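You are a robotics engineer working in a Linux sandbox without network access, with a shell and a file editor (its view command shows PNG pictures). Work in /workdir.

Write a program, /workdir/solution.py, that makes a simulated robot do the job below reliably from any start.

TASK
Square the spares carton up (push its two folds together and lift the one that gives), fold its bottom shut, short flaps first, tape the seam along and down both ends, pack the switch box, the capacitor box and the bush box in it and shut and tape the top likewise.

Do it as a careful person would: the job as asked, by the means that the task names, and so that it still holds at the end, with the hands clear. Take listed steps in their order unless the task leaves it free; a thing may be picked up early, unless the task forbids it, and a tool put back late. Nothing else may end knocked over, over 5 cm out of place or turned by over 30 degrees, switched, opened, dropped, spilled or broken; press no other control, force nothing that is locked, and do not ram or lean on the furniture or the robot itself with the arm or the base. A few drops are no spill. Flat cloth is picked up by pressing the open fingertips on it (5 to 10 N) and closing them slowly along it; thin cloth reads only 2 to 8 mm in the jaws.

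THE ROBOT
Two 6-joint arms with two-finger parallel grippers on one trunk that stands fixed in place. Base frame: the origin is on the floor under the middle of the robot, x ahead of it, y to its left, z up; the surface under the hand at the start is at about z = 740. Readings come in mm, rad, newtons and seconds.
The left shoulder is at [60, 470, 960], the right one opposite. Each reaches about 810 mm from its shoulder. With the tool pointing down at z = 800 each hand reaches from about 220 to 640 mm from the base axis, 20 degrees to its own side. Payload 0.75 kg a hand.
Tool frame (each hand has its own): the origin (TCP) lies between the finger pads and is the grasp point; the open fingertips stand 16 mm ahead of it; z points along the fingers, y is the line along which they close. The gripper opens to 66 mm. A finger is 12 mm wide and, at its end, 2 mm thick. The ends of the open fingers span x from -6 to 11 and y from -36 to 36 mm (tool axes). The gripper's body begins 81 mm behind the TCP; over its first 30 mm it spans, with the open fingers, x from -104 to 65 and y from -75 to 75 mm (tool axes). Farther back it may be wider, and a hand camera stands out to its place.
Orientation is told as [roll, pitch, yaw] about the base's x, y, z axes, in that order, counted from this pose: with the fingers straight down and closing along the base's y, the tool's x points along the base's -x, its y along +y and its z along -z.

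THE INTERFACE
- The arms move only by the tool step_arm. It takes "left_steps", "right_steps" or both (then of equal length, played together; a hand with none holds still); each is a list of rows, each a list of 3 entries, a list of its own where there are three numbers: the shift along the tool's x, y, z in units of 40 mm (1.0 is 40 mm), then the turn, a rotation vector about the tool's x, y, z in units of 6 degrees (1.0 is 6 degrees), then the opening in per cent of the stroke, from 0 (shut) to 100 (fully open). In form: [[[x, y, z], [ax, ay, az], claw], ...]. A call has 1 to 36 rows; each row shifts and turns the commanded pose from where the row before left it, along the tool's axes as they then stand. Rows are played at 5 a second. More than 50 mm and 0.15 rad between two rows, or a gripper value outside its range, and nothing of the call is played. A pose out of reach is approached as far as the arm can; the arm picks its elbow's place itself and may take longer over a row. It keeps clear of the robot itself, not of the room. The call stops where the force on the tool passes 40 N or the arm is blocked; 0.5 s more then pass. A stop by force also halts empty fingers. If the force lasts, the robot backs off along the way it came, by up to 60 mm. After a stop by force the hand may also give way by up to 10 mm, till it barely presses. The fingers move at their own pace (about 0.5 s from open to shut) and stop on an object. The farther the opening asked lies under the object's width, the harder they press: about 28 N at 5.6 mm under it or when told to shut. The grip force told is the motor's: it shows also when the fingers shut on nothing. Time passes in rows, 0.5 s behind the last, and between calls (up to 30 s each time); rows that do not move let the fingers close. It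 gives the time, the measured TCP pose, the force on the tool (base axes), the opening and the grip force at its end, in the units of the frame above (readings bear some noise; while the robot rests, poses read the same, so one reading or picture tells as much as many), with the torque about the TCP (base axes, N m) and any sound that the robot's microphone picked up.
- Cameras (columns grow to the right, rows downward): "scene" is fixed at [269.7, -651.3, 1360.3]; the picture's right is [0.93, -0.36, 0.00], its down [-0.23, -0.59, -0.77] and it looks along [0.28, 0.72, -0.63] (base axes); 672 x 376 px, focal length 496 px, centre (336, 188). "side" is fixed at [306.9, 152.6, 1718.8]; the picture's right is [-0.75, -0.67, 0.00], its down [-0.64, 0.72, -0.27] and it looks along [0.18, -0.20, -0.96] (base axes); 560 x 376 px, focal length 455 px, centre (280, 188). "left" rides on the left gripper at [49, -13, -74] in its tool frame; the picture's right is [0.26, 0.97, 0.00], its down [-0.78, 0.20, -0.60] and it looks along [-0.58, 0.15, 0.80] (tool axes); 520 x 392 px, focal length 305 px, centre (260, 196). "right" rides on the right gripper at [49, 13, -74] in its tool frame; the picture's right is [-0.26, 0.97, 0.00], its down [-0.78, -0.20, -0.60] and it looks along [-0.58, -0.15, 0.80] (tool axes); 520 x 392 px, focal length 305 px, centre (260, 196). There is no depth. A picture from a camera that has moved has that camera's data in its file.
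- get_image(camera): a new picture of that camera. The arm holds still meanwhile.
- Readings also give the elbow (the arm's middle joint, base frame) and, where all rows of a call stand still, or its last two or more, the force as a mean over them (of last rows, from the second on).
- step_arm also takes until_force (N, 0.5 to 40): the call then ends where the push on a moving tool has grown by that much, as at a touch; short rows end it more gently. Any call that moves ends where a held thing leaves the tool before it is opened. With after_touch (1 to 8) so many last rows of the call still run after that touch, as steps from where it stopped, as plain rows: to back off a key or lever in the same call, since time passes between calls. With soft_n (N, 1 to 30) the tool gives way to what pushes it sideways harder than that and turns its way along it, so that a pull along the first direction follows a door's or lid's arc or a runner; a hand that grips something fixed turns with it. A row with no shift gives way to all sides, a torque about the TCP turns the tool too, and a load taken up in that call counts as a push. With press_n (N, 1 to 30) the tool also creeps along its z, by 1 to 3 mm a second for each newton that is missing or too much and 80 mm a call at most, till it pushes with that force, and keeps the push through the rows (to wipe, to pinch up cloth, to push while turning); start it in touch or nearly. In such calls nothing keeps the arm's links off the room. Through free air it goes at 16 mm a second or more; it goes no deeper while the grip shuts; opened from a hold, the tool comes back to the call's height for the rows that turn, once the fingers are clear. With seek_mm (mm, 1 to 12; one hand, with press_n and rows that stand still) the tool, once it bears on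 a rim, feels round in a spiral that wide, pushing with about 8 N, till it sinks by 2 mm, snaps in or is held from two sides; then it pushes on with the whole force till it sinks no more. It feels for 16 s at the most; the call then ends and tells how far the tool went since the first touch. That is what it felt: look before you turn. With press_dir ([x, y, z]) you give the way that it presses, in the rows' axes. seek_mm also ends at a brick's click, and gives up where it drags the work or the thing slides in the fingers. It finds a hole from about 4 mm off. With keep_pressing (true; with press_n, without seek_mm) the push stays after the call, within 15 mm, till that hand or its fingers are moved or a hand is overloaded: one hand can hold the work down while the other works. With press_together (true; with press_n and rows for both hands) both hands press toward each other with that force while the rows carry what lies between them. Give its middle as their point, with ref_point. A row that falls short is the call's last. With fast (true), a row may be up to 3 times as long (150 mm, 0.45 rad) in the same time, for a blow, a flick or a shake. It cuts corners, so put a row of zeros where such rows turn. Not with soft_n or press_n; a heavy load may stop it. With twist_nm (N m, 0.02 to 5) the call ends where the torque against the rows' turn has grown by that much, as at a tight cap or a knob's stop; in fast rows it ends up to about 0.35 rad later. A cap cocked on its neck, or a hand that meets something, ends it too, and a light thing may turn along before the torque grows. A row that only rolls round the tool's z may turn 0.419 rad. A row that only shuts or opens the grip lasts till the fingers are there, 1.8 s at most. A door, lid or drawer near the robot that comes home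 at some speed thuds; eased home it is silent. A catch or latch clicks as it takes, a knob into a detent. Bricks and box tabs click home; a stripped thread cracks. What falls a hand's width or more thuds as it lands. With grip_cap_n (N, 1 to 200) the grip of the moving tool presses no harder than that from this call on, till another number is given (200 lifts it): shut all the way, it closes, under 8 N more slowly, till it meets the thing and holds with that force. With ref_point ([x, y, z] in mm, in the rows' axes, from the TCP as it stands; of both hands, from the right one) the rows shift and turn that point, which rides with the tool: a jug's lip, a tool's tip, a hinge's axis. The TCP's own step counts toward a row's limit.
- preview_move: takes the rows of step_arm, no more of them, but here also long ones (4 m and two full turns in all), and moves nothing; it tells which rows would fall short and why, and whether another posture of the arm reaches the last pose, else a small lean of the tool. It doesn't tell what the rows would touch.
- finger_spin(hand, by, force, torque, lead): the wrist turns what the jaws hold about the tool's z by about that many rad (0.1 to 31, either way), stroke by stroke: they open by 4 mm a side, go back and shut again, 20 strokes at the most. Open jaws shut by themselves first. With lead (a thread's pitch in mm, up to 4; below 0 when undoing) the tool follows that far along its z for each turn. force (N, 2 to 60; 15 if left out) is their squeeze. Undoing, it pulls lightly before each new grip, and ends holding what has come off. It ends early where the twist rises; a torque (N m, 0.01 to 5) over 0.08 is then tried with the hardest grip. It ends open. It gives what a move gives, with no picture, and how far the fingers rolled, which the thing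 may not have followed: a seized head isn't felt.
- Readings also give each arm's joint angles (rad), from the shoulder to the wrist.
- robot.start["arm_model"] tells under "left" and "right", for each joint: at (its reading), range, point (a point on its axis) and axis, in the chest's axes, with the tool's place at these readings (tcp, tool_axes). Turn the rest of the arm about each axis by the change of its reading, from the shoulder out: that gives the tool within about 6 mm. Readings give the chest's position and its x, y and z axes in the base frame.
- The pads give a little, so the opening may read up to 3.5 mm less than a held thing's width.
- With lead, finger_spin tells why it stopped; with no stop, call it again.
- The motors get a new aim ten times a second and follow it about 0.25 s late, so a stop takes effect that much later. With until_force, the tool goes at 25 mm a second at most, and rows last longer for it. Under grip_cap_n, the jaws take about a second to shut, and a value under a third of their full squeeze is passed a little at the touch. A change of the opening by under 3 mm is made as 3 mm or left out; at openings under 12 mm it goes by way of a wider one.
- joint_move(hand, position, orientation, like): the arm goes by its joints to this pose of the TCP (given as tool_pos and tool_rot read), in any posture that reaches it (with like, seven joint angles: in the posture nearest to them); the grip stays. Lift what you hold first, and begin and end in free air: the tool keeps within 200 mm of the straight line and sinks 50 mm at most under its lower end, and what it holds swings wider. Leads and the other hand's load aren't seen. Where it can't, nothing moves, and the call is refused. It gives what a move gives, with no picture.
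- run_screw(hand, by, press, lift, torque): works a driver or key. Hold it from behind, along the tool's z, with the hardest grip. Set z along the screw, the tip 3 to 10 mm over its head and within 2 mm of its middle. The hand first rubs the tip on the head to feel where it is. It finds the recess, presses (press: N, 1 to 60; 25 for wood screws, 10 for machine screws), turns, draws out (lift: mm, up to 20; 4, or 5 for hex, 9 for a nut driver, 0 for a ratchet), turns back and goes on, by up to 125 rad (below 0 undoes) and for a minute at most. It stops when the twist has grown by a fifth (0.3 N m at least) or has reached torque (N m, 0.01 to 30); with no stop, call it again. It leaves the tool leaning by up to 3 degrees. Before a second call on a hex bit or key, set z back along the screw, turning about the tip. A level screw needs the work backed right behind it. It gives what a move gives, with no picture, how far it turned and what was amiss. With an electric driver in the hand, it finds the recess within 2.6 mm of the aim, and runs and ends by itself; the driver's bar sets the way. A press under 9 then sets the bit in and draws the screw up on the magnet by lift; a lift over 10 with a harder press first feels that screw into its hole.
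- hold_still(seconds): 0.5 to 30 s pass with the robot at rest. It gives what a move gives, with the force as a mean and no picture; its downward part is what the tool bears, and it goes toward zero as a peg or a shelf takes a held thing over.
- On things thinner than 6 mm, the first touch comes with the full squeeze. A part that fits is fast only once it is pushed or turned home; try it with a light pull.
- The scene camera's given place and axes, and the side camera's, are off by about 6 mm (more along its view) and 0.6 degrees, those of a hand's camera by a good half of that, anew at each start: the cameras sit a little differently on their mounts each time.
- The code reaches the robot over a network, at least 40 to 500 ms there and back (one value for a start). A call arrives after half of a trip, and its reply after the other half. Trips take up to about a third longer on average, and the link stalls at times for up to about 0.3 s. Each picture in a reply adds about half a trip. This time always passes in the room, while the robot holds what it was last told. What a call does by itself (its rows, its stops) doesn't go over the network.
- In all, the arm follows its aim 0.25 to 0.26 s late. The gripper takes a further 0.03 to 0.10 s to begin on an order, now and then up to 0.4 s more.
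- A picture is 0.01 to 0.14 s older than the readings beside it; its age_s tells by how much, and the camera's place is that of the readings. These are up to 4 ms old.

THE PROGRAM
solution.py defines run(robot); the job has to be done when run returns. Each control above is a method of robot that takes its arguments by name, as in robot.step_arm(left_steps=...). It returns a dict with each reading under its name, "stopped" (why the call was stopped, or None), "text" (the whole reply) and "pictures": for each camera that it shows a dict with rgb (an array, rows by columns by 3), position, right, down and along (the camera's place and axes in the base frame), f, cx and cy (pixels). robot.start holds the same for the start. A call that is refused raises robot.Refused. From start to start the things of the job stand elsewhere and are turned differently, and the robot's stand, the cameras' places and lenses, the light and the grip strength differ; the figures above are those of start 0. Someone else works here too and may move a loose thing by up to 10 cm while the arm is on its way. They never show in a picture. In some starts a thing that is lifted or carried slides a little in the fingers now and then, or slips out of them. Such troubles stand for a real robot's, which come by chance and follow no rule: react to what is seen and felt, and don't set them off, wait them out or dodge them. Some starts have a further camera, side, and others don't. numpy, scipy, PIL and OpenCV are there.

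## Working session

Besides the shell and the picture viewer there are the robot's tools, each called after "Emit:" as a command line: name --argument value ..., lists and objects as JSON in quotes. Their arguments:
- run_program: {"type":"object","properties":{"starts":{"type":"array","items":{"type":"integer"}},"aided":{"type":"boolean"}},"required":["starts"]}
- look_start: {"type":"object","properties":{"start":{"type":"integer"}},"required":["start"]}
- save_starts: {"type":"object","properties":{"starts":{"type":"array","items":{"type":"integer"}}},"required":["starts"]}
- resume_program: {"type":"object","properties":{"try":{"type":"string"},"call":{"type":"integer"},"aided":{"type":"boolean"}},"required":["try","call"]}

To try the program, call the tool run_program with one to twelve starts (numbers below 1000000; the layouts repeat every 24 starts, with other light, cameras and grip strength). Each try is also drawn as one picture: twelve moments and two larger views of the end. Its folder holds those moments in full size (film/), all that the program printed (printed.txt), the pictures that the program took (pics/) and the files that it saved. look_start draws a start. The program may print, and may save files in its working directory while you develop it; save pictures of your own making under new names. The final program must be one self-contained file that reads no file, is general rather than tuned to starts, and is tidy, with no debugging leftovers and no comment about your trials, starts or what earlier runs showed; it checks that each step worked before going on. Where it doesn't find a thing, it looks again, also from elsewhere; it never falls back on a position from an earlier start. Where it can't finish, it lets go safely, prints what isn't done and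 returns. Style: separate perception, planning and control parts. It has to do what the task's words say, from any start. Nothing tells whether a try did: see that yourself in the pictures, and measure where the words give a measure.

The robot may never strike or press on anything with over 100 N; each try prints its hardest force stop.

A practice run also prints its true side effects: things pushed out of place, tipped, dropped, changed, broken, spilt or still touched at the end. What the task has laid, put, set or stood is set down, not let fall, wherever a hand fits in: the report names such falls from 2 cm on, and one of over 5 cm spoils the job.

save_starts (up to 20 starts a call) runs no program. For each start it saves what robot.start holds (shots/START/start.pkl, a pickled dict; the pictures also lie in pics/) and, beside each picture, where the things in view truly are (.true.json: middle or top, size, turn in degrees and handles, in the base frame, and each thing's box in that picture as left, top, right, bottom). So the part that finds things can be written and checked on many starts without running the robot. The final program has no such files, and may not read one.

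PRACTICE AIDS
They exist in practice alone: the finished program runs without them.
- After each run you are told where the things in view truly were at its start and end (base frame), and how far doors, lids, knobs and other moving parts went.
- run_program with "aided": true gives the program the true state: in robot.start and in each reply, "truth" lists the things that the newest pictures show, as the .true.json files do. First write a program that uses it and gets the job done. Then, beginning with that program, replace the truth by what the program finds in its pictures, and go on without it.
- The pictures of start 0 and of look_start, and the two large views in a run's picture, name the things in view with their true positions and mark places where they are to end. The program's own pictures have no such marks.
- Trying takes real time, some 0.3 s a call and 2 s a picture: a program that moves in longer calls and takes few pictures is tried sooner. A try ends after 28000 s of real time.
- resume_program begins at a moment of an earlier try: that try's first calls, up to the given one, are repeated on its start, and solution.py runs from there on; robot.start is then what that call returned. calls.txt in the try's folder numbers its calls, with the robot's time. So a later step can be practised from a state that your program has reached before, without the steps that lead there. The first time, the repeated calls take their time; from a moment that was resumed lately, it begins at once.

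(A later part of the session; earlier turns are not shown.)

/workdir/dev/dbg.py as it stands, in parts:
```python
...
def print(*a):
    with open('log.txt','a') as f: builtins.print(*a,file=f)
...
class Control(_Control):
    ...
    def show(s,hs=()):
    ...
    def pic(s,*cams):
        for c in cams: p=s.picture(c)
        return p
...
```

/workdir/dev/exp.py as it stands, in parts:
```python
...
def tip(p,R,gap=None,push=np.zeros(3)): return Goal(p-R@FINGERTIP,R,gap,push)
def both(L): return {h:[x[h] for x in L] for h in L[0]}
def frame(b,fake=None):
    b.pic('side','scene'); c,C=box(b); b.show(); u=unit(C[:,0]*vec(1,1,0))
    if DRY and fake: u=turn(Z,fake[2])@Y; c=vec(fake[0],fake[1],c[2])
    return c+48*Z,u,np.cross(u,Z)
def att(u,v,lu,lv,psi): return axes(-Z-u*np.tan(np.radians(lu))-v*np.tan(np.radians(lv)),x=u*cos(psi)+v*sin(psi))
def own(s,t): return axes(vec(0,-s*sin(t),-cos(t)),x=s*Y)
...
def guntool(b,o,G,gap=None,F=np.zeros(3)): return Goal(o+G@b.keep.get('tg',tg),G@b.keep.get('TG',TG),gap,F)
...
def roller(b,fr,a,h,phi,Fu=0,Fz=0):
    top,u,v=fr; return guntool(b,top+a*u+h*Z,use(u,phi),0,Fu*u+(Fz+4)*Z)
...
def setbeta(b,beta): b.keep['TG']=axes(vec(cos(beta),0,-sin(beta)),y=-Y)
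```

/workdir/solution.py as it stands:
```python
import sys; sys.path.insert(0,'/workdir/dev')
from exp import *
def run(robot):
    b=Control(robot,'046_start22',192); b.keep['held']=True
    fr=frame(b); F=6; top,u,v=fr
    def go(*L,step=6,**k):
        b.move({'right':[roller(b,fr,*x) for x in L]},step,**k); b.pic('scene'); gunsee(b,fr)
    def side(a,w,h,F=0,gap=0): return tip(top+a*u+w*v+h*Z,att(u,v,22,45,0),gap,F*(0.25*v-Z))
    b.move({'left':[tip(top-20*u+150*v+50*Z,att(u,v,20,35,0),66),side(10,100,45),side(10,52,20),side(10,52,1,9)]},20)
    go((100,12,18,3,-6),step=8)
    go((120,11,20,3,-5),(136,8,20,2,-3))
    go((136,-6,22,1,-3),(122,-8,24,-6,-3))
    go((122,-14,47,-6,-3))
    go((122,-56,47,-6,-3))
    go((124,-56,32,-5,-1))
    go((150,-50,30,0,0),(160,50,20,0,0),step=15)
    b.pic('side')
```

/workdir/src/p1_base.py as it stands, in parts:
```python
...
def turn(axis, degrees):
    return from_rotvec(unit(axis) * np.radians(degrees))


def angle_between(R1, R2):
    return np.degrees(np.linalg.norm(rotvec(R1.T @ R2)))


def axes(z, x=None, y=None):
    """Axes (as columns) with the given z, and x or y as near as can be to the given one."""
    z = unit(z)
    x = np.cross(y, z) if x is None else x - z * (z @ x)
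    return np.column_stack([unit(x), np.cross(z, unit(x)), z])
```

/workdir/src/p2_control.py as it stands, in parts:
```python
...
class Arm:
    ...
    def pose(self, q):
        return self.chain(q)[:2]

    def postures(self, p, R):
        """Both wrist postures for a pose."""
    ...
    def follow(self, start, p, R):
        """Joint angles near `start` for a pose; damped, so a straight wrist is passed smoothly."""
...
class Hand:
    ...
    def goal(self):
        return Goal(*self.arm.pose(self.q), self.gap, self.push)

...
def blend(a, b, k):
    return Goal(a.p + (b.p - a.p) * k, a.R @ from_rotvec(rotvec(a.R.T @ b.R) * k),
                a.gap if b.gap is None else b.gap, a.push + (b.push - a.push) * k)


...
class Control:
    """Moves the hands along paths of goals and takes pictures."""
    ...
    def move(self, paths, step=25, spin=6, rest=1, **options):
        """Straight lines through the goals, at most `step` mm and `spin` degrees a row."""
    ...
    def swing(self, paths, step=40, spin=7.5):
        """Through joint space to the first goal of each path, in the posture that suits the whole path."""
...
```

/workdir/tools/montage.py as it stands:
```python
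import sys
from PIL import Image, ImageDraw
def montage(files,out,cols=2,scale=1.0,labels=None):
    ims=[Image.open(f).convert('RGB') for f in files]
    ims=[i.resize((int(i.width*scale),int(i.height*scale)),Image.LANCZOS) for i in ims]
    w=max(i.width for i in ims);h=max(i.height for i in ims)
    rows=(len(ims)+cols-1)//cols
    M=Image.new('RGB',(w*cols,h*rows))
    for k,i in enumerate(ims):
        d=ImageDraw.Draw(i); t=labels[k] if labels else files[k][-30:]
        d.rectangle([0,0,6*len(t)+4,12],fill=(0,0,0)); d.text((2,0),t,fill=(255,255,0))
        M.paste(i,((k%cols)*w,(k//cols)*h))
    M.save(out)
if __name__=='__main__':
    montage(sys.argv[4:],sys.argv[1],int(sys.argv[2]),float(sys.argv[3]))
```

Emit:
resume_program --try "046_start22" --call 192 --aided true

```text
start 22: the program ran to its end; ended at 565 s after 18 calls; force stops 0; side effects: work shorts was pushed out of place; spares carton back bottom is still touched; tape gun is still touched; picture: runs/048_start22/film.png
truly, at the start (base frame, mm): spares carton middle [452.0, 30.0, 742.0], turned -90.0 degrees; switch box middle [537.0, 285.0, 762.0], turned -87.0 degrees; spares carton inside top [410.0, 30.0, 818.0], turned -90.0 degrees; capacitor box middle [367.0, 285.0, 761.0], turned -93.0 degrees; bush box middle [452.0, 285.0, 759.0], turned -90.0 degrees; spares tray middle [452.0, 285.0, 746.0], turned -90.0 degrees; spares carton back bottom flap middle [366.0, -120.0, 751.0], turned to 0.0 degrees (shut 90.0, open 0.0); spares carton front bottom flap middle [366.0, 30.0, 742.0], turned to 0.0 degrees (shut 90.0, open 0.0); spares carton left bottom flap middle [370.0, 65.0, 748.0], turned to 0.0 degrees (shut 90.0, open 0.0); spares carton back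 wall middle [452.0, -120.0, 751.0], turned to 178.0 degrees (shut 90.0, open 0.0); spares carton left wall middle [452.0, 65.0, 748.0], turned to 2.0 degrees (shut 90.0, open 0.0); spares carton back top flap middle [539.0, -120.0, 751.0], turned to 0.0 degrees (shut 90.0, open 0.0); spares carton front top flap middle [539.0, 30.0, 742.0], turned to 0.0 degrees (shut 90.0, open 0.0); spares carton left top flap middle [535.0, 65.0, 748.0], turned to 0.0 degrees (shut 90.0, open 0.0); leaflet middle [742.0, -45.0, 873.0], turned -90.0 degrees; red tape gun middle [472.0, -375.0, 769.0], turned 0.0 degrees
truly, at the end (base frame, mm): spares carton middle [346.0, -172.0, 864.0], turned -34.0 degrees; switch box middle [537.0, 285.0, 762.0], turned -87.0 degrees; spares carton inside top [390.0, -108.0, 906.0], turned -34.0 degrees; capacitor box middle [367.0, 285.0, 761.0], turned -93.0 degrees; bush box middle [452.0, 285.0, 759.0], turned -90.0 degrees; spares carton back bottom flap middle [417.0, -80.0, 912.0], turned to 90.3 degrees (shut 90.0, open 0.0); spares carton back wall middle [438.0, -49.0, 864.0], turned to 92.6 degrees (shut 90.0, open 0.0); red tape gun middle [264.0, -14.0, 1111.0], turned -36.0 degrees; spares carton left bottom flap middle [331.0, -70.0, 908.0], turned to 90.0 degrees (shut 90.0, open 0.0); spares carton front bottom flap middle [368.0, -140.0, 912.0], turned to 90.0 degrees (shut 90.0, open 0.0); spares carton right bottom flap middle [454.0, -151.0, 908.0], turned to 90.0 degrees (shut 90.0, open 0.0); spares carton left wall middle [300.0, -47.0, 864.0], turned to 87.4 degrees (shut 90.0, open 0.0); spares carton back top flap middle [439.0, -49.0, 778.0], turned to -0.2 degrees (shut 90.0, open 0.0); spares carton right wall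 middle [485.0, -173.0, 864.0], turned to 87.4 degrees (shut 90.0, open 0.0); spares carton left top flap middle [300.0, -47.0, 781.0], turned to -0.2 degrees (shut 90.0, open 0.0); spares carton right top flap middle [485.0, -173.0, 781.0], turned to 0.1 degrees (shut 90.0, open 0.0)
truly, parts that move: spares carton back bottom flap turns from 90 (shut) to 0 (open) degrees: 0 at the start, 0 to 90.3 on the way, 90.3 at the end; spares carton front bottom flap turns from 90 (shut) to 0 (open) degrees: 0 at the start, 0 to 90 on the way, 90 at the end; spares carton left bottom flap turns from 90 (shut) to 0 (open) degrees: 0 at the start, 0 to 90 on the way, 90 at the end; spares carton back wall turns from 90 (shut) to 0 (open) degrees: 178 at the start, 92.6 to 178 on the way, 92.6 at the end; spares carton left wall turns from 90 (shut) to 0 (open) degrees: 2 at the start, 2 to 87.4 on the way, 87.4 at the end; spares carton back top flap turns from 90 (shut) to 0 (open) degrees: 0 at the start, -0.4 to 0 on the way, -0.2 at the end; spares carton front top flap turns from 90 (shut) to 0 (open) degrees: 0 at the start, 0 to 0 on the way, 0 at the end; spares carton left top flap turns from 90 (shut) to 0 (open) degrees: 0 at the start, -0.2 to 0 on the way, -0.2 at the end
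```

```bash
cd /workdir; cat runs/048*/log.txt | cut -c1-200 | sed 's/ a87.*T/ T/'
```

```text
#194 541s || [392 -109 864] y55 w[0 0 -100] T[- -0 -0 0]
#195 545s |l [419 -49 928] e[2 1 4] F[-1 2 15] || [392 -109 864] y55 w[0 0 -100] T[- -0 -0 0]
   SOUND heard: rip
#196 547s |r [290 -22 1110] e[-7 4 -2] F[0 -5 1] o22 || [392 -109 864] y55 w[0 0 -100] T[- -0 -0 0]
     gun [313 -52 926] dG [0 -1 2] tcp in gun [-185 30 -9] eff [-186 22 -11] roller uvh [98 1 14]
#198 549s |r [254 0 1101] e[-8 1 -6] F[-1 -4 -6] o22 || [392 -109 864] y55 w[0 0 -100] T[- -0 -0 0]
     gun [283 -34 918] dG [1 0 3] tcp in gun [-186 29 -8] eff [-187 20 -8] roller uvh [133 -2 6]
   SOUND heard: rip
#200 552s |r [261 -2 1084] e[-2 0 -4] F[-3 4 -1] o22 || [392 -110 864] y55 w[0 0 -100] T[- -0 -0 0]
     gun [291 -34 901] dG [1 0 -1] tcp in gun [-185 29 -8] eff [-185 32 -7] roller uvh [126 3 -11]
   SOUND heard: rip
#202 556s |r [213 35 1045] e[6 -3 -5] F[-2 -2 -5] o23 || [392 -110 864] y55 w[0 0 -100] T[- -0 -0 0]
     gun [295 -33 892] dG [1 1 -2] tcp in gun [-184 28 -8] eff [-183 34 -5] roller uvh [124 6 -20]
#204 558s |r [211 35 1004] e[4 -3 -3] F[-3 3 -3] o23 || [392 -110 864] y55 w[0 0 -100] T[- -0 -0 0]
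     gun [294 -32 852] dG [1 1 -2] tcp in gun [-184 28 -7] eff [-182 36 -3] roller uvh [126 7 -60]
   SOUND heard: snap
#206 561s |r [238 15 1034] e[-2 1 2] F[-4 7 -1] o23 || [393 -110 864] y55 w[0 0 -100] T[- -0 -0 0]
     gun [288 -28 859] dG [2 -1 -2] tcp in gun [-185 28 -7] eff [-183 36 -8] roller uvh [132 6 -53]
#208 564s |r [241 13 1146] e[-2 1 -2] F[0 1 -8] o23 || [393 -110 864] y55 w[0 0 -100] T[- -0 -0 0]
     gun [262 -12 961] dG [1 0 -2] tcp in gun [-186 29 -8] eff [-185 34 -7] roller uvh [163 4 49]
```

```bash
cd /workdir
cat dev/flaps.py; cat runs/037*/solution.py; cat runs/034*/solution.py; cat runs/033*/solution.py
```

```text
from lib2 import *
H=(('left',1),('right',-1))
def frame(b,see=True):
    c,C=look(b)[:2] if see else box(b); u=unit(C[:,0]*A(1,1,0)); return A(c[0],c[1],c[2]+48),u,np.cross(u,Z)
PSI={1:0,-1:0}
def hand(u,s,t): return axes(-s*u*sd(t)-Z*cd(t),x=rot(Z,PSI[s])@(-s*u))
def longp(fr,s,a,r=60,F=0,du=5,t=18,claw=0,side=0,down=0):
    """F>0 pushes inward, F<0 outward"""
    top,u,v=fr; n=-s*v*cd(a)-Z*sd(a); p=top+s*v*(73.5-r*sd(a))+Z*r*cd(a)+s*du*u-np.sign(F)*3*n
    f=n*F; f=f+(f@v)*u*du/(73.5-r*sd(a))*(a<40)*0.7
    return at(p+side*v,hand(u,s,t),claw=claw,F=f-down*Z)
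def shortp(fr,s,a,r=54,F=0):
    top,u,v=fr; hinge=top-4*Z+s*u*108.5; n=-s*u*cd(a)-Z*sd(a)
    return at(hinge-s*u*r*sd(a)+Z*r*cd(a)-5*n,hand(u,s,20 if a<80 else 14),claw=0,F=n*F)
def both(b,W,i0=0,i1=None,**k): return b.mv(**{h:W[h][i0:i1] for h in W},**k)
def skew(fr,s,a,r=54,F=0,vt=28):
    top,u,v=fr; hinge=top-4*Z+s*u*108.5; n=-s*u*cd(a)-Z*sd(a)
    R=axes(-Z-s*u*np.tan(np.radians(15))+v*np.tan(np.radians(20)),x=-s*u*cd(50)-v*sd(50))
    return at(hinge-s*u*r*sd(a)+Z*r*cd(a)-4*n+vt*v,R,claw=0,F=n*F)
from geo import att
def tipat(p,R,w,side,F=(0,0,0)):
    """tip of the finger on the given side (a direction) at p, jaws w mm open"""
    sg=np.sign(R[:,1]@side); return (p-R@A(1,sg*(w/2+1),16),R,w/0.66,F)
def onshort(fr,s,a,r,vt,F=0):
    top,u,v=fr; n=-s*u*cd(a)-Z*sd(a); return top-4*Z+s*u*(108.5-r*sd(a))+Z*r*cd(a)-4*n+vt*v,n*F
def onlong(fr,s,a,r,du,F=0):
    top,u,v=fr; n=-s*v*cd(a)-Z*sd(a); return top+s*v*(73.5-r*sd(a))+Z*r*cd(a)+du*u-2*n,n*F
def preclose(b,fr):
    top,u,v=fr; W={'left':[],'right':[]}
    RR=att(u,v,-36,0,0); RL=att(u,v,36,0,180)
    for a,r,F in [(5,112,0),(30,50,0),(70,36,1),(80,34,3),(100,32,6),(115,30,8)]:
        p,f=onshort(fr,-1,a,r,42,F); W['right'].append(tipat(p,RR,60,-v,f))
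        p,f=onshort(fr,1,a,r,-15,F); W['left'].append(at(p,RL,claw=0,F=f))
    b.swing(**W); both(b,W,0,1,hold=2); both(b,W,1,2); both(b,W,2,mm=10,hold=1); b.pic('scene')
    p,f=onshort(fr,-1,115,30,42,11)
    S=[tipat(p,att(u,v,-36+11*k,-40*k,-50*k),60-15*k,-v,f+v*k) for k in (0.25,0.5,0.75,1)]
    b.mv(right=S,mm=10,deg=4,hold=1); b.pic('scene')
    R=S[-1][1]; tb=S[-1][0]+R@A(1,np.sign(R[:,1]@v)*23.5,16)-top; print('Q tipB',tb@u,tb@v,tb[2])
    S=[]
    for a,r,k in ((45,58,1),(55,60,0.8),(68,60,0.5),(80,60,0.2),(92,58,0)):
        p,f=onlong(fr,1,a,r,-50,1+a/20); S.append(tipat(p,att(u,v,-25,8-48*k,-50*k),45,v,f))
    b.mv(right=S[:2],mm=10,deg=4,hold=1)
    b.mv(right=S[2:],mm=10,deg=4,hold=1); b.pic('scene')
    p,f=onshort(fr,1,60,100,-15); b.mv(left=at(p,RL,claw=0),hold=1)
    p,f=onlong(fr,1,92,48,-50,10); b.mv(right=tipat(p,S[-1][1],0,v,f),hold=3)
    RL=att(u,v,25,0,180)
    S=[at(onlong(fr,-1,a,r,25)[0],RL,claw=0,F=onlong(fr,-1,a,r,25,F)[1]) for a,r,F in [(10,112,0),(-15,105,0),(-22,64,0),(0,62,2)]+[(a,60,2+a/25) for a in range(15,91,15)]+[(92,58,8)]]
    b.mv(left=S[:3]); b.mv(left=S[3:],mm=10,hold=1); b.pic('scene')
    b.mv(**{h:(b.pose(h)[0]+80*Z,b.want[h][1]) for h,s in H},mm=15,hold=1)
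def arc(fr,s,R,du,L):
    return [at(onlong(fr,s,a,r,du)[0],R,claw=0,F=onlong(fr,s,a,r,du,F)[1]) for a,r,F in L]
def handover(b,fr):
    top,u,v=fr; RL=att(u,v,30,0,180); RR=att(u,v,-30,0,0)
    P=lambda a,c,h:top+a*u+c*v+h*Z
    b.mv(left=[at(P(85,-15,85),RL,claw=0),at(P(25,50,85),RL,claw=0)])
    b.mv(left=arc(fr,1,RL,25,[(30,62,0),(43,62,2),(55,60,4)]),mm=10,hold=1); b.pic('scene')
    p,R=b.pose('right'); b.mv(right=(p-R[:,2]*110+10*Z,R),mm=12)
    b.mv(left=arc(fr,1,RL,25,[(68,60,5),(80,58,6),(92,55,13)]),mm=10,hold=1); b.pic('scene')
    b.mv(right=[at(P(-60,-70,115),RR,claw=0),at(P(-25,-98,100),RR,claw=0)])
    S=arc(fr,-1,RR,-25,[(-22,64,0),(0,62,2)]+[(a,60,4+a/50) for a in range(15,91,15)]+[(92,56,8)])
    b.mv(right=S[:1]); b.mv(right=S[1:],mm=10,hold=1); b.pic('scene'); b.call('hold_still',seconds=8)
    b.mv(**{h:(b.pose(h)[0]+90*Z,b.want[h][1]) for h,s in H},mm=15,hold=1)
def longs(b,fr):
    top,u,v=fr; R={'left':att(u,v,40,-6,180),'right':att(u,v,-30,0,0)}
    L=[(-9,105,0),(-17,66,0),(0,62,2),(12,62,5),(24,62,6),(36,62,7),(48,62,7),(60,60,7),(75,56,7),(92,50,9)]
    W={h:arc(fr,s,R[h],12*s,L) for h,s in H}
    b.swing(**W); both(b,W,1,2); both(b,W,2,5,mm=8,hold=1); b.pic('scene')
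    for i in range(5,8): both(b,W,i,i+1,mm=6,hold=2)
    b.pic('scene')
    both(b,W,8,mm=8,hold=1); b.pic('scene'); b.call('hold_still',seconds=10)
    b.mv(**{h:(b.pose(h)[0]+90*Z,b.want[h][1]) for h,s in H},mm=15,hold=1)
import sys; sys.path.insert(0,'/workdir/dev')
from flaps import *
def run(robot):
    b=resume(robot,'034_start22',121)
    b.mv(**{h:(b.pose(h)[0]+45*Z,b.cmd[h][1]) for h,s in H})
    longs(b,frame(b)); frame(b); b.show(['left'])
import sys; sys.path.insert(0,'/workdir/dev')
from flaps import *
def run(robot):
    b=resume(robot,'029_start22',94)
    for wait in (3,0):
        fr=frame(b); top,u,v=fr
        W={h:[skew(fr,s,40,90)]+[skew(fr,s,a,52,F,vt=24+6*s*(1 if wait else -1)) for a,F in [(60,0),(75,1),(90,3),(105,4),(120,6),(135,8),(138,9)]] for h,s in H}
        both(b,W,0,1); both(b,W,1,mm=10,hold=2)
        for i in range(wait): b.call('hold_still',seconds=30)
        b.pic('side'); b.show(['left'])
        for i in range(-3,-7,-1): b.mv(**{h:W[h][i] for h in W},mm=15,hold=1)
        both(b,W,0,1)
        b.call('hold_still',seconds=20)
    frame(b); b.show(['left'])
import sys; sys.path.insert(0,'/workdir/dev')
from flaps import *
def run(robot):
    b=resume(robot,'029_start22',94)
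    for wait in (0,0,25):
        fr=frame(b)
        W={h:[skew(fr,s,40,90)]+[skew(fr,s,a,52,F) for a,F in [(60,0),(75,1),(90,3),(105,4),(120,6),(135,8),(138,9)]] for h,s in H}
        both(b,W,0,1); both(b,W,1,mm=10,hold=2)
        if wait: b.call('hold_still',seconds=wait)
        b.pic('side'); b.show(['left'])
        b.mv(**{h:W[h][-3::-1] for h in W},mm=15,hold=1)
    frame(b); b.show(['left'])
```

```bash
cd /workdir; cat >> dev/exp.py <<'E'
def squeeze(c,yaw,theta,tau,F=0,off=0,sig=1,gap=66):
    u=turn(Z,yaw)@Y; w=turn(u,theta)@Z; out={}
    for (n,s),t in zip(SIDES,tau):
        R=axes(-s*u*cos(t)-w*sin(t),x=sig*(w*cos(t)-s*u*sin(t)))
        out[n]=tip(c+s*u*(112+off),R,gap,-s*u*F+0.6*Z*(F>0))
    return out
def putback(b):
    o,G=b.keep['home']; setbeta(b,52)
    def pitched(g,up,deg,F=0): return Goal(g.p+up*Z,turn(G[:,1],deg)@g.R,g.gap,F*Z)
    g=guntool(b,o,G,0); S=[pitched(g,130,-8,4),pitched(g,30,-3,4),pitched(g,0,0,1)]
    b.swing({'right':S}); b.move({'right':S[1]},20); b.move({'right':S[2]},8)
    g=guntool(b,o,G,50); b.move({'right':g},rest=2); b.keep['held']=False
    b.move({'right':[pitched(g,30,0),pitched(g,120,-8)]})
E
cat > /tmp/s.py <<'E'
import sys,os; os.chdir('/tmp/dry'); sys.path.insert(0,'/workdir/dev')
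from exp import *
import builtins; print=builtins.print
def path(d,y0,y1,c0,c1,tl,tr,t0=(45,50),t1=(40,40),zt=905):
    L=[]
    for k in np.linspace(0,1,13):
        th=180*k; c=c0+(c1-c0)*k; c[2]=zt
        tau=[(a+(b-a)*k)*cos(th)+m*sin(th) for a,b,m in zip(t0,t1,(tl,tr))]
        L.append(squeeze(c,y0+(y1-y0)*k,d*th,tau))
    return [squeeze(c0,y0,0,t0)]+L+[squeeze(c1,y1,d*180,[-t for t in t1])]
for d in (1,-1):
  for m in (-30,-15,0,15,30):
    L=both(path(d,55,0,vec(393,-110,852),vec(380,0,800),m,m)); s=f'{d} {m}'
    for n,sg in SIDES:
        A=Arm(sg)
        for q in A.postures(*L[n][0][:2]):
            room=A.room(q); err=0; mq=9; q0=q
            for a,b in zip(L[n],L[n][1:]):
                for k in (.25,.5,.75,1):
                    g=blend(a,b,k); q=A.follow(q,g.p,g.R); room=min(room,A.room(q)); p,R=A.pose(q); err=max(err,np.linalg.norm(p-g.p),angle_between(R,g.R)); mq=min(mq,abs(q[4]))
            s+=f' |{n[0]} room{room:.2f} err{err:.0f} q5 {mq:.2f}'
    print(s)
E
python3 /tmp/s.py
```

```text
1 -30 |l room0.11 err2 q5 0.03 |l room0.03 err84 q5 0.02 |r room0.00 err78 q5 0.40 |r room0.00 err78 q5 0.41
1 -15 |l room0.03 err41 q5 0.02 |l room0.03 err106 q5 0.05 |r room0.00 err77 q5 0.57 |r room0.00 err84 q5 0.58
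1 0 |l room0.57 err4 q5 0.04 |l room0.03 err78 q5 0.04 |r room0.00 err77 q5 0.67 |r room0.00 err90 q5 0.69
1 15 |l room0.53 err4 q5 0.01 |l room0.03 err77 q5 0.01 |r room0.00 err83 q5 0.71 |r room0.00 err103 q5 0.72
1 30 |l room0.03 err76 q5 0.26 |l room0.03 err357 q5 0.25 |r room0.00 err131 q5 0.71 |r room0.00 err138 q5 0.72
-1 -30 |l room0.03 err364 q5 0.55 |l room0.47 err0 q5 0.55 |r room0.03 err41 q5 0.72 |r room0.00 err133 q5 0.68
-1 -15 |l room0.03 err321 q5 0.55 |l room0.55 err0 q5 0.55 |r room0.18 err0 q5 0.72 |r room0.03 err133 q5 0.68
-1 0 |l room0.03 err291 q5 0.55 |l room0.57 err0 q5 0.55 |r room0.22 err0 q5 0.72 |r room0.03 err133 q5 0.68
-1 15 |l room0.03 err275 q5 0.55 |l room0.52 err0 q5 0.55 |r room0.22 err0 q5 0.72 |r room0.03 err133 q5 0.67
-1 30 |l room0.03 err266 q5 0.55 |l room0.42 err0 q5 0.55 |r room0.22 err0 q5 0.72 |r room0.03 err133 q5 0.67
```

```bash
cd /workdir; cat >> dev/exp.py <<'E'
def yawof(u): return np.degrees(np.arctan2(-u[0],u[1]))
def flip(b,fr,c1,y1,F=8):
    top,u,v=fr; y0=yawof(u); c0=top-60*Z; t0=(45,50); t1=(40,40); L=[]
    for k in np.linspace(0,1,13):
        c=c0+(c1-c0)*k; c[2]=905; L.append(squeeze(c,y0+(y1-y0)*k,-180*k,[(x+(y-x)*k)*cos(180*k) for x,y in zip(t0,t1)],F))
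    A=[squeeze(c0+70*Z,y0,0,t0,off=45),squeeze(c0,y0,0,t0,off=20),squeeze(c0,y0,0,t0,F)]; t1=[-t for t in t1]
    E=[squeeze(c1+20*Z,y1,-180,t1,F),squeeze(c1-4*Z,y1,-180,t1,F),squeeze(c1,y1,-180,t1,off=20),squeeze(c1+60*Z,y1,-180,t1,off=70)]
    b.swing(both(A+L+E)); b.move(A[1]); b.move(A[2],6,rest=2); b.pic('scene','left','right'); b.keep['check']=False
    b.move(both(L[:1]),12); b.pic('scene')
    for i in (1,5,9): b.move(both(L[i:i+4]),15); b.pic('scene')
    b.move(E[0],15); b.move(E[1],6); b.pic('scene'); b.move(both(E[2:]),12); b.pic('scene','side')
E
cat > solution.py <<'E'
import sys; sys.path.insert(0,'/workdir/dev')
from exp import *
def run(robot):
    b=Control(robot,'048_start22',208); b.keep['held']=True
    fr=frame(b); top,u,v=fr
    b.move({'left':[tip(top+10*u+70*v+40*Z,att(u,v,22,45,0),66),tip(vec(400,220,960),own(1,30),66)]},30)
    b.move({'right':roller(b,fr,0,110,0)}); putback(b)
    flip(b,fr,vec(380,0,800),0)
E
python3 tools/dry.py 048_start22 208
```

```text
#210 #211 #212 #213 #214 
Q 215 r.gun|table:-0
#215 
Q 216 r.gun|table:-0
#216 #217 
   UNREACH 218 right [529 -207 934] [-11 -4 -2] 0.0 room -0.2 [0.3 1.2 0.2 0.7 2.1 1.2]
#219 
   UNREACH 220 right [509 -192 864] [0 0 0] 0.2 room 0.0 [0.4 1.1 0.6 0.6 1.9 1. ]
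#220 #221 #225 #227 #229 #231 #233 #234 #236 took 55
```

```bash
cd /workdir; sed -i 's/t0=(45,50); t1=(40,40); L=\[\]/t0=(45,56); t1=(40,40); L=[]/; s/squeeze(c0+70\*Z,y0,0,t0,off=45),squeeze(c0,y0,0,t0,off=20)/squeeze(c0+70*Z,y0,0,t0,off=20),squeeze(c0,y0,0,t0,off=18)/' dev/exp.py; python3 tools/dry.py 048_start22 208
```

```text
#210 #211 #212 #213 #214 
Q 215 r.gun|table:-0
#215 
Q 216 r.gun|table:-0
#216 #217 #219 #220 #221 #225 #227 #229 #231 #233 #234 #236 took 54
```

Emit:
resume_program --try "048_start22" --call 208 --aided true

```text
start 22: the program ran to its end; ended at 621 s after 30 calls; force stops 3, the hardest at 43 N; side effects: work shorts was pushed out of place; picture: runs/049_start22/film.png
truly, at the start (base frame, mm): spares carton middle [452.0, 30.0, 742.0], turned -90.0 degrees; switch box middle [537.0, 285.0, 762.0], turned -87.0 degrees; spares carton inside top [410.0, 30.0, 818.0], turned -90.0 degrees; capacitor box middle [367.0, 285.0, 761.0], turned -93.0 degrees; bush box middle [452.0, 285.0, 759.0], turned -90.0 degrees; spares tray middle [452.0, 285.0, 746.0], turned -90.0 degrees; spares carton back bottom flap middle [366.0, -120.0, 751.0], turned to 0.0 degrees (shut 90.0, open 0.0); spares carton front bottom flap middle [366.0, 30.0, 742.0], turned to 0.0 degrees (shut 90.0, open 0.0); spares carton left bottom flap middle [370.0, 65.0, 748.0], turned to 0.0 degrees (shut 90.0, open 0.0); spares carton back wall middle [452.0, -120.0, 751.0], turned to 178.0 degrees (shut 90.0, open 0.0); spares carton left wall middle [452.0, 65.0, 748.0], turned to 2.0 degrees (shut 90.0, open 0.0); spares carton back top flap middle [539.0, -120.0, 751.0], turned to 0.0 degrees (shut 90.0, open 0.0); spares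 carton front top flap middle [539.0, 30.0, 742.0], turned to 0.0 degrees (shut 90.0, open 0.0); spares carton left top flap middle [535.0, 65.0, 748.0], turned to 0.0 degrees (shut 90.0, open 0.0); leaflet middle [742.0, -45.0, 873.0], turned -90.0 degrees; red tape gun middle [472.0, -375.0, 769.0], turned 0.0 degrees
truly, at the end (base frame, mm): spares carton middle [325.0, 4.0, 864.0], turned -88.0 degrees; switch box middle [537.0, 285.0, 762.0], turned -87.0 degrees; spares carton inside top [401.0, 7.0, 906.0], turned -88.0 degrees; capacitor box middle [367.0, 285.0, 761.0], turned -93.0 degrees; bush box middle [452.0, 285.0, 759.0], turned -90.0 degrees; spares carton left wall middle [398.0, 115.0, 864.0], turned to 87.4 degrees (shut 90.0, open 0.0); spares carton right wall middle [405.0, -108.0, 864.0], turned to 87.4 degrees (shut 90.0, open 0.0); spares carton right bottom flap middle [406.0, -70.0, 908.0], turned to 89.8 degrees (shut 90.0, open 0.0); spares carton left top flap middle [398.0, 116.0, 782.0], turned to -0.2 degrees (shut 90.0, open 0.0); spares carton left bottom flap middle [397.0, 77.0, 908.0], turned to 89.8 degrees (shut 90.0, open 0.0); spares carton back bottom flap middle [440.0, 2.0, 912.0], turned to 90.1 degrees (shut 90.0, open 0.0); spares carton front bottom flap middle [363.0, 6.0, 912.0], turned to 89.9 degrees (shut 90.0, open 0.0); spares carton front top flap middle [324.0, 4.0, 778.0], turned to -0.5 degrees (shut 90.0, open 0.0); spares carton back wall middle [478.0, 3.0, 864.0], turned to 92.6 degrees (shut 90.0, open 0.0); spares carton back top flap middle [477.0, 3.0, 778.0], turned to 2.1 degrees (shut 90.0, open 0.0); spares tray middle [452.0, 285.0, 746.0], turned -90.0 degrees
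truly, parts that move: spares carton back bottom flap turns from 90 (shut) to 0 (open) degrees: 0 at the start, 0 to 90.3 on the way, 90.1 at the end; spares carton front bottom flap turns from 90 (shut) to 0 (open) degrees: 0 at the start, 0 to 90 on the way, 89.9 at the end; spares carton left bottom flap turns from 90 (shut) to 0 (open) degrees: 0 at the start, 0 to 90 on the way, 89.8 at the end; spares carton back wall turns from 90 (shut) to 0 (open) degrees: 178 at the start, 92.6 to 178 on the way, 92.6 at the end; spares carton left wall turns from 90 (shut) to 0 (open) degrees: 2 at the start, 2 to 87.4 on the way, 87.4 at the end; spares carton back top flap turns from 90 (shut) to 0 (open) degrees: 0 at the start, -0.4 to 6.2 on the way, 2.1 at the end; spares carton front top flap turns from 90 (shut) to 0 (open) degrees: 0 at the start, -0.5 to 0 on the way, -0.5 at the end; spares carton left top flap turns from 90 (shut) to 0 (open) degrees: 0 at the start, -0.2 to 0 on the way, -0.2 at the end
```

```bash
cd /workdir; cat runs/049*/log.txt | cut -c1-200 | sed 's/ a87.*T/ T/'; ls runs/049*/pics/*.png | tail -10 | xargs python3 tools/montage.py view/a.png 4 0.65
```

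```text
#210 564s || [393 -110 864] y55 w[0 0 -100] T[- -0 -0 0]
#211 569s |l [400 228 974] e[0 0 0] F[3 -1 0] || [386 -120 864] y55 w[0 0 -100] T[- 1 -0 -]
#212 572s |r [427 -119 1209] e[0 0 0] F[-3 -4 -8] o22 || [386 -120 864] y55 w[0 0 -100] T[- 1 -0 -]
#213 578s |r [423 -404 886] e[-4 0 0] F[2 2 -5] o22 || [386 -120 864] y55 w[1 0 -100] T[- 1 - 0]
#214 580s |r [422 -404 787] e[-5 0 1] F[-2 0 -1] o22 || [386 -120 864] y55 w[0 0 -100] T[- - - 0]
#215 581s |r [427 -405 760] e[0 -1 4] F[-3 0 3] o22 || [386 -120 864] y55 w[0 0 -100] T[- - - 0]
#216 583s |r [427 -405 759] e[0 -1 3] F[-2 0 2] || [386 -120 864] y55 w[0 0 -100] T[- - - 0]
#217 585s |r [423 -404 877] e[-4 -1 1] F[3 1 -1] || [386 -120 864] y55 w[0 0 -100] T[- - - 0]
#219 594s |l [275 -28 932] e[0 0 -1] F[-1 3 0] |r [508 -191 939] e[0 0 4] F[-7 -3 -1] || [386 -120 864] y55 w[0 0 -100] T[- 1 -0 0]
#220 596s |l [274 -31 863] e[-3 -2 0] F[-1 0 1] |r [506 -191 864] e[-1 -1 -1] F[2 1 1] || [386 -120 864] y55 w[0 0 -100] T[- 1 -0 0]
#221 598s |l [288 -39 860] e[-3 0 -3] F[-10 11 1] |r [496 -183 866] e[4 -4 1] F[14 -4 -2] || [387 -114 864] y57 w[0 0 -100] T[- 1 -0 0]
#225 601s |l [291 -40 916] e[0 0 -1] F[-6 4 -2] |r [491 -176 923] e[-1 3 5] F[6 -2 -1] || [387 -113 864] y60 w[0 1 -100] T[- 1 -0 0]
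#227 605s |l [302 17 912] e[-7 -9 4] F[-2 0 2] |r [472 -180 941] e[13 -1 33] F[8 -6 21] || [380 -79 864] y55 w[0 0 -100] T[- 6 -0 0]
#229 609s |l [347 84 906] e[-2 -1 -2] F[-4 8 -2] |r [435 -161 913] e[6 -5 5] F[6 -7 1] || [385 -43 864] y36 w[1 0 -100] T[- 2 -0 0]
#231 613s |l [383 126 914] e[3 2 -1] F[4 7 -1] |r [388 -130 925] e[8 -6 10] F[3 -9 5] || [370 -6 864] y3 w[1 0 -100] T[- 0 -0 0]
   STOPPED stopped in row 4 (right hand): the force on the tool passed its limit at 43 N (the readings are from after the stop); the commanded pose is now the measured one
#233 615s |l [382 130 879] e[2 6 49] F[0 0 -3] |r [398 -129 924] e[18 -5 94] F[-1 0 1] || [382 -3 864] y2 w[1 0 -100] T[- 4 -0 0]
   STOPPED stopped in row 11 (right hand): the force on the tool passed its limit at 40 N (the readings are from after the stop); the commanded pose is now the measured one
#234 618s |l [393 133 857] e[13 9 51] F[0 0 -2] |r [414 -130 923] e[34 -6 117] F[0 0 -1] || [399 0 864] y1 w[0 0 -100] T[- 4 -0 0]
   STOPPED stopped in row 8 (right hand): the force on the tool passed its limit at 40 N (the readings are from after the stop); the commanded pose is now the measured one
#236 620s |l [388 139 838] e[8 -55 -33] F[-1 1 -2] |r [416 -132 911] e[36 63 40] F[0 0 0] || [402 3 864] y1 w[0 0 -100] T[- 2 -0 0]
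```

View /workdir/view/a.png

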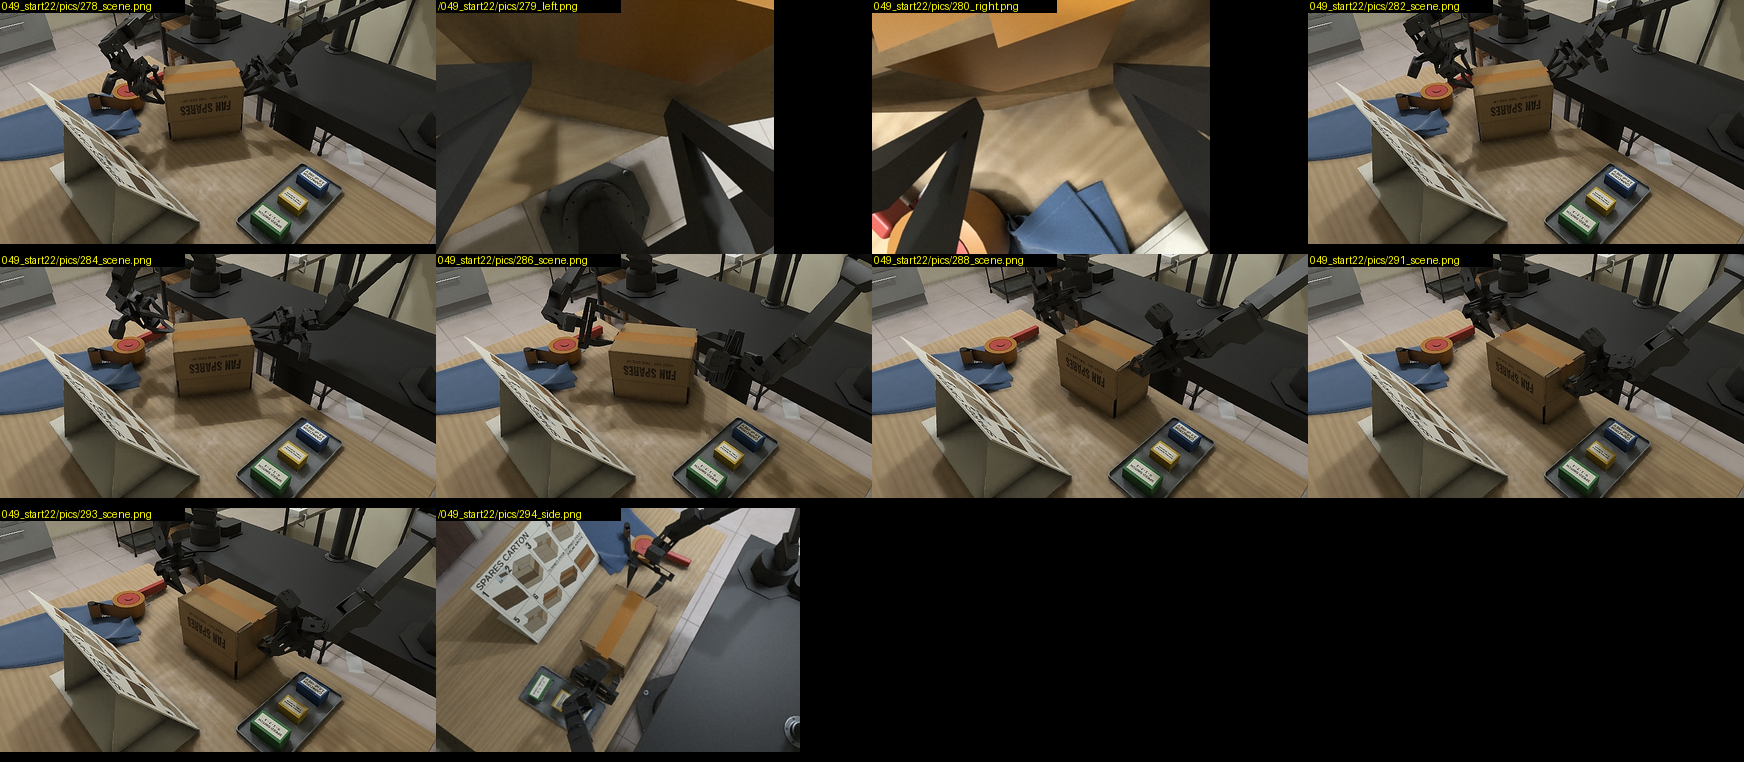

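```bash
cd /workdir
cat > solution.py <<'E'
import sys; sys.path.insert(0,'/workdir/dev')
from exp import *
def run(robot):
    b=Control(robot,'049_start22',220)
    fr=frame(b); top,u,v=fr; y0=yawof(u); c0=top-65*Z
    for t0,F in (((45,56),16),((25,35),10),((25,35),18)):
        print('Q',t0,F)
        b.move(squeeze(c0,y0,0,t0,off=12)); b.move(squeeze(c0,y0,0,t0,F),6,rest=2); b.pic('scene')
        b.move(squeeze(c0+15*Z,y0,0,t0,F),4,rest=2); b.move(squeeze(c0+35*Z,y0,0,t0,F),6,rest=2); b.pic('scene')
        b.move(squeeze(c0+15*Z,y0,0,t0,F),6); b.move(squeeze(c0+15*Z,y0,0,t0,off=12),6)
        top,u,v=frame(b); y0=yawof(u); c0=top-65*Z
E
python3 tools/dry.py 049_start22 220
```

```text
#222 
Q (45, 56) 16

Q 223 l.d405|platform:6
#223 
Q 224 l.d405|platform:6
#224 
Q 226 l.d405|platform:9
#226 #227 #229 #230 #232 
Q (25, 35) 10

Q 233 l.d405|platform:-28

   UNREACH 233 right [498 -199 856] [0 0 0] 0.4 room 0.04 [0.3 1.2 0.5 0.8 2.  1. ]
#233 
Q 234 l.d405|platform:-25
#234 
Q 236 l.d405|platform:-22
#236 
Q 237 l.d405|platform:-12
#237 
Q 239 l.d405|platform:-14
#239 
Q 240 l.d405|platform:-17
#240 #242 
Q (25, 35) 18

Q 243 l.d405|platform:-29

   UNREACH 243 right [498 -199 856] [1 0 4] 0.5 room 0.03 [0.3 1.2 0.5 0.8 2.  1. ]
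#243 
Q 244 l.d405|platform:-26
#244 
Q 246 l.d405|platform:-22
#246 
Q 247 l.d405|platform:-12
#247 
Q 249 l.d405|platform:-14
#249 
Q 250 l.d405|platform:-17
#250 #252 took 32
```

```bash
cd /workdir; sed -i 's/for t0,F in .*/for t0,F in (((48,56),15),((48,56),24)):/' solution.py; python3 tools/dry.py 049_start22 220 | grep -v platform
```

```text
#222 
Q (48, 56) 15
#223 #224 #226 #227 #229 #230 #232 
Q (48, 56) 24
#233 #234 #236 #237 #239 #240 #242 took 22
```

Emit:
resume_program --try "049_start22" --call 220 --aided true

```text
start 22: the program ran to its end; ended at 620 s after 22 calls; force stops 0; side effects: work shorts was pushed out of place; picture: runs/050_start22/film.png
truly, at the start (base frame, mm): spares carton middle [452.0, 30.0, 742.0], turned -90.0 degrees; switch box middle [537.0, 285.0, 762.0], turned -87.0 degrees; spares carton inside top [410.0, 30.0, 818.0], turned -90.0 degrees; capacitor box middle [367.0, 285.0, 761.0], turned -93.0 degrees; bush box middle [452.0, 285.0, 759.0], turned -90.0 degrees; spares tray middle [452.0, 285.0, 746.0], turned -90.0 degrees; spares carton back bottom flap middle [366.0, -120.0, 751.0], turned to 0.0 degrees (shut 90.0, open 0.0); spares carton front bottom flap middle [366.0, 30.0, 742.0], turned to 0.0 degrees (shut 90.0, open 0.0); spares carton left bottom flap middle [370.0, 65.0, 748.0], turned to 0.0 degrees (shut 90.0, open 0.0); spares carton back wall middle [452.0, -120.0, 751.0], turned to 178.0 degrees (shut 90.0, open 0.0); spares carton left wall middle [452.0, 65.0, 748.0], turned to 2.0 degrees (shut 90.0, open 0.0); spares carton back top flap middle [539.0, -120.0, 751.0], turned to 0.0 degrees (shut 90.0, open 0.0); spares carton front top flap middle [539.0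, 30.0, 742.0], turned to 0.0 degrees (shut 90.0, open 0.0); spares carton left top flap middle [535.0, 65.0, 748.0], turned to 0.0 degrees (shut 90.0, open 0.0); leaflet middle [742.0, -45.0, 873.0], turned -90.0 degrees; red tape gun middle [472.0, -375.0, 769.0], turned 0.0 degrees
truly, at the end (base frame, mm): switch box middle [537.0, 285.0, 762.0], turned -87.0 degrees; spares carton inside top [387.0, -107.0, 906.0], turned -30.0 degrees; capacitor box middle [367.0, 285.0, 761.0], turned -93.0 degrees; bush box middle [452.0, 285.0, 759.0], turned -90.0 degrees; spares carton left wall middle [293.0, -53.0, 864.0], turned to 87.4 degrees (shut 90.0, open 0.0); spares carton right wall middle [487.0, -164.0, 864.0], turned to 87.4 degrees (shut 90.0, open 0.0); spares carton right bottom flap middle [455.0, -144.0, 908.0], turned to 89.9 degrees (shut 90.0, open 0.0); spares carton left bottom flap middle [325.0, -73.0, 908.0], turned to 89.9 degrees (shut 90.0, open 0.0); spares carton left top flap middle [293.0, -53.0, 782.0], turned to -0.2 degrees (shut 90.0, open 0.0); spares carton right top flap middle [487.0, -164.0, 782.0], turned to 0.1 degrees (shut 90.0, open 0.0); spares carton back bottom flap middle [412.0, -76.0, 912.0], turned to 90.2 degrees (shut 90.0, open 0.0); spares carton front bottom flap middle [368.0, -140.0, 912.0], turned to 89.9 degrees (shut 90.0, open 0.0); spares carton back wall middle [431.0, -43.0, 864.0], turned to 92.6 degrees (shut 90.0, open 0.0); spares carton back top flap middle [431.0, -44.0, 778.0], turned to 1.0 degrees (shut 90.0, open 0.0); red tape gun middle [475.0, -379.0, 772.0], turned 5.0 degrees; leaflet middle [742.0, -45.0, 873.0], turned -90.0 degrees
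truly, parts that move: spares carton back bottom flap turns from 90 (shut) to 0 (open) degrees: 0 at the start, 0 to 90.3 on the way, 90.2 at the end; spares carton front bottom flap turns from 90 (shut) to 0 (open) degrees: 0 at the start, 0 to 90 on the way, 89.9 at the end; spares carton left bottom flap turns from 90 (shut) to 0 (open) degrees: 0 at the start, 0 to 90 on the way, 89.9 at the end; spares carton back wall turns from 90 (shut) to 0 (open) degrees: 178 at the start, 92.6 to 178 on the way, 92.6 at the end; spares carton left wall turns from 90 (shut) to 0 (open) degrees: 2 at the start, 2 to 87.4 on the way, 87.4 at the end; spares carton back top flap turns from 90 (shut) to 0 (open) degrees: 0 at the start, -0.2 to 1 on the way, 1 at the end; spares carton front top flap turns from 90 (shut) to 0 (open) degrees: 0 at the start, 0 to 0 on the way, 0 at the end; spares carton left top flap turns from 90 (shut) to 0 (open) degrees: 0 at the start, -0.2 to 0 on the way, -0.2 at the end
```

```bash
cd /workdir; cat runs/050*/log.txt | cut -c1-200 | sed 's/ a87.*T/ T/'
```

```text
#222 596s || [386 -120 864] y55 w[0 0 -100] T[- 1 -0 0]
Q (48, 56) 15
#223 598s |l [272 -44 858] e[-4 -1 -1] F[-1 4 0] |r [495 -196 859] e[-1 0 -1] F[6 3 -2] || [386 -120 864] y55 w[0 0 -100] T[- 1 -0 0]
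#224 600s |l [282 -49 857] e[-4 1 -2] F[-16 15 2] |r [489 -192 861] e[3 -2 1] F[19 -7 -1] || [388 -112 864] y57 w[0 1 -100] T[- 1 -0 0]
#226 602s |l [282 -50 870] e[-4 0 -4] F[-14 8 -3] |r [489 -191 877] e[4 -2 1] F[12 -8 -2] || [388 -113 864] y57 w[0 0 -100] T[- 1 -0 0]
#227 604s |l [283 -49 890] e[-3 1 -4] F[-13 8 -3] |r [489 -191 895] e[4 -2 0] F[13 -9 -2] || [388 -113 864] y57 w[0 0 -100] T[- 1 -0 0]
#229 606s |l [282 -51 875] e[-3 -1 1] F[-14 8 2] |r [490 -192 879] e[4 -3 4] F[13 -11 0] || [389 -113 864] y57 w[1 1 -100] T[- 1 -0 0]
#230 607s |l [276 -43 872] e[0 0 -2] F[2 -4 -2] |r [495 -196 879] e[0 0 4] F[-6 -1 0] || [388 -112 864] y58 w[0 0 -100] T[- 1 -0 0]
#232 607s || [388 -112 864] y58 w[0 0 -100] T[- 1 -0 0]
Q (48, 56) 24
#233 609s |l [275 -39 858] e[1 2 -1] F[0 2 1] |r [499 -184 864] e[-1 0 4] F[-7 -3 0] || [388 -112 864] y58 w[0 0 -100] T[- 1 -0 0]
   STOPPED stopped in row 7 (right hand): the arm was blocked (hand on something outside); the commanded pose is now the measured one
#234 611s |l [279 -45 858] e[-5 2 -1] F[0 2 0] |r [493 -178 860] e[3 -1 0] F[-2 -2 1] || [387 -106 864] y60 w[0 0 -100] T[- 1 -0 0]
   STOPPED stopped in row 7 (right hand): the arm was blocked (hand on something outside); the commanded pose is now the measured one
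#236 613s |l [280 -49 882] e[-4 -2 9] F[-1 1 1] |r [498 -176 887] e[8 1 12] F[1 0 0] || [390 -107 864] y60 w[0 0 -100] T[- 1 -0 0]
   STOPPED stopped in row 7 (right hand): the arm was blocked (hand on something outside); the commanded pose is now the measured one
#237 616s |l [280 -50 903] e[-4 -3 9] F[0 1 0] |r [498 -176 908] e[8 1 13] F[-4 -2 -1] || [390 -108 864] y60 w[0 0 -100] T[- 1 -0 0]
   STOPPED stopped in row 7 (right hand): the arm was blocked (hand on something outside); the commanded pose is now the measured one
#239 618s |l [280 -52 889] e[-4 -5 15] F[0 2 1] |r [498 -179 890] e[8 -2 14] F[-3 -2 -1] || [391 -108 864] y60 w[0 0 -100] T[- 1 -0 0]
#240 620s |l [277 -42 877] e[3 -2 3] F[1 -4 -1] |r [502 -178 891] e[2 5 16] F[-6 -2 1] || [391 -108 864] y60 w[0 0 -100] T[- 1 -0 0]
#242 620s || [391 -108 864] y60 w[0 0 -100] T[- 1 -0 0]
```

```bash
cd /workdir
cat > solution.py <<'E'
import sys; sys.path.insert(0,'/workdir/dev')
from exp import *
def run(robot):
    b=Control(robot,'049_start22',231)
    b.move({n:Goal(h.goal.p+h.side*Y*40+20*Z,h.goal.R) for n,h in b.hands.items()})
    for t,gap,F in ((40,66,12),(20,66,12),(0,66,12),(0,0,12)):
        top,u,v=frame(b); y0=yawof(u); c0=top-45*Z; print('Q',t,gap,F)
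        def S(dz,F=0,off=0): return squeeze(c0+dz*Z,y0,-180,(-t,-t),F,off,gap=gap)
        b.move(S(0,off=15)); b.move(S(0,F),6,rest=2)
        b.move(S(25,F),5,rest=2); b.pic('scene'); b.show()
        b.move(S(3,F),6); b.move(S(3,off=15),6)
E
python3 tools/dry.py 049_start22 231
```

```text
#232 #234 
Q 40 66 12
#235 #236 #237 #238 #239 #240 #242 
Q 20 66 12
#243 #244 #245 #246 #247 #248 #250 
Q 0 66 12
#251 #252 #253 #254 #255 #256 #258 
Q 0 0 12
#259 #260 #261 #262 #263 #264 took 38
```

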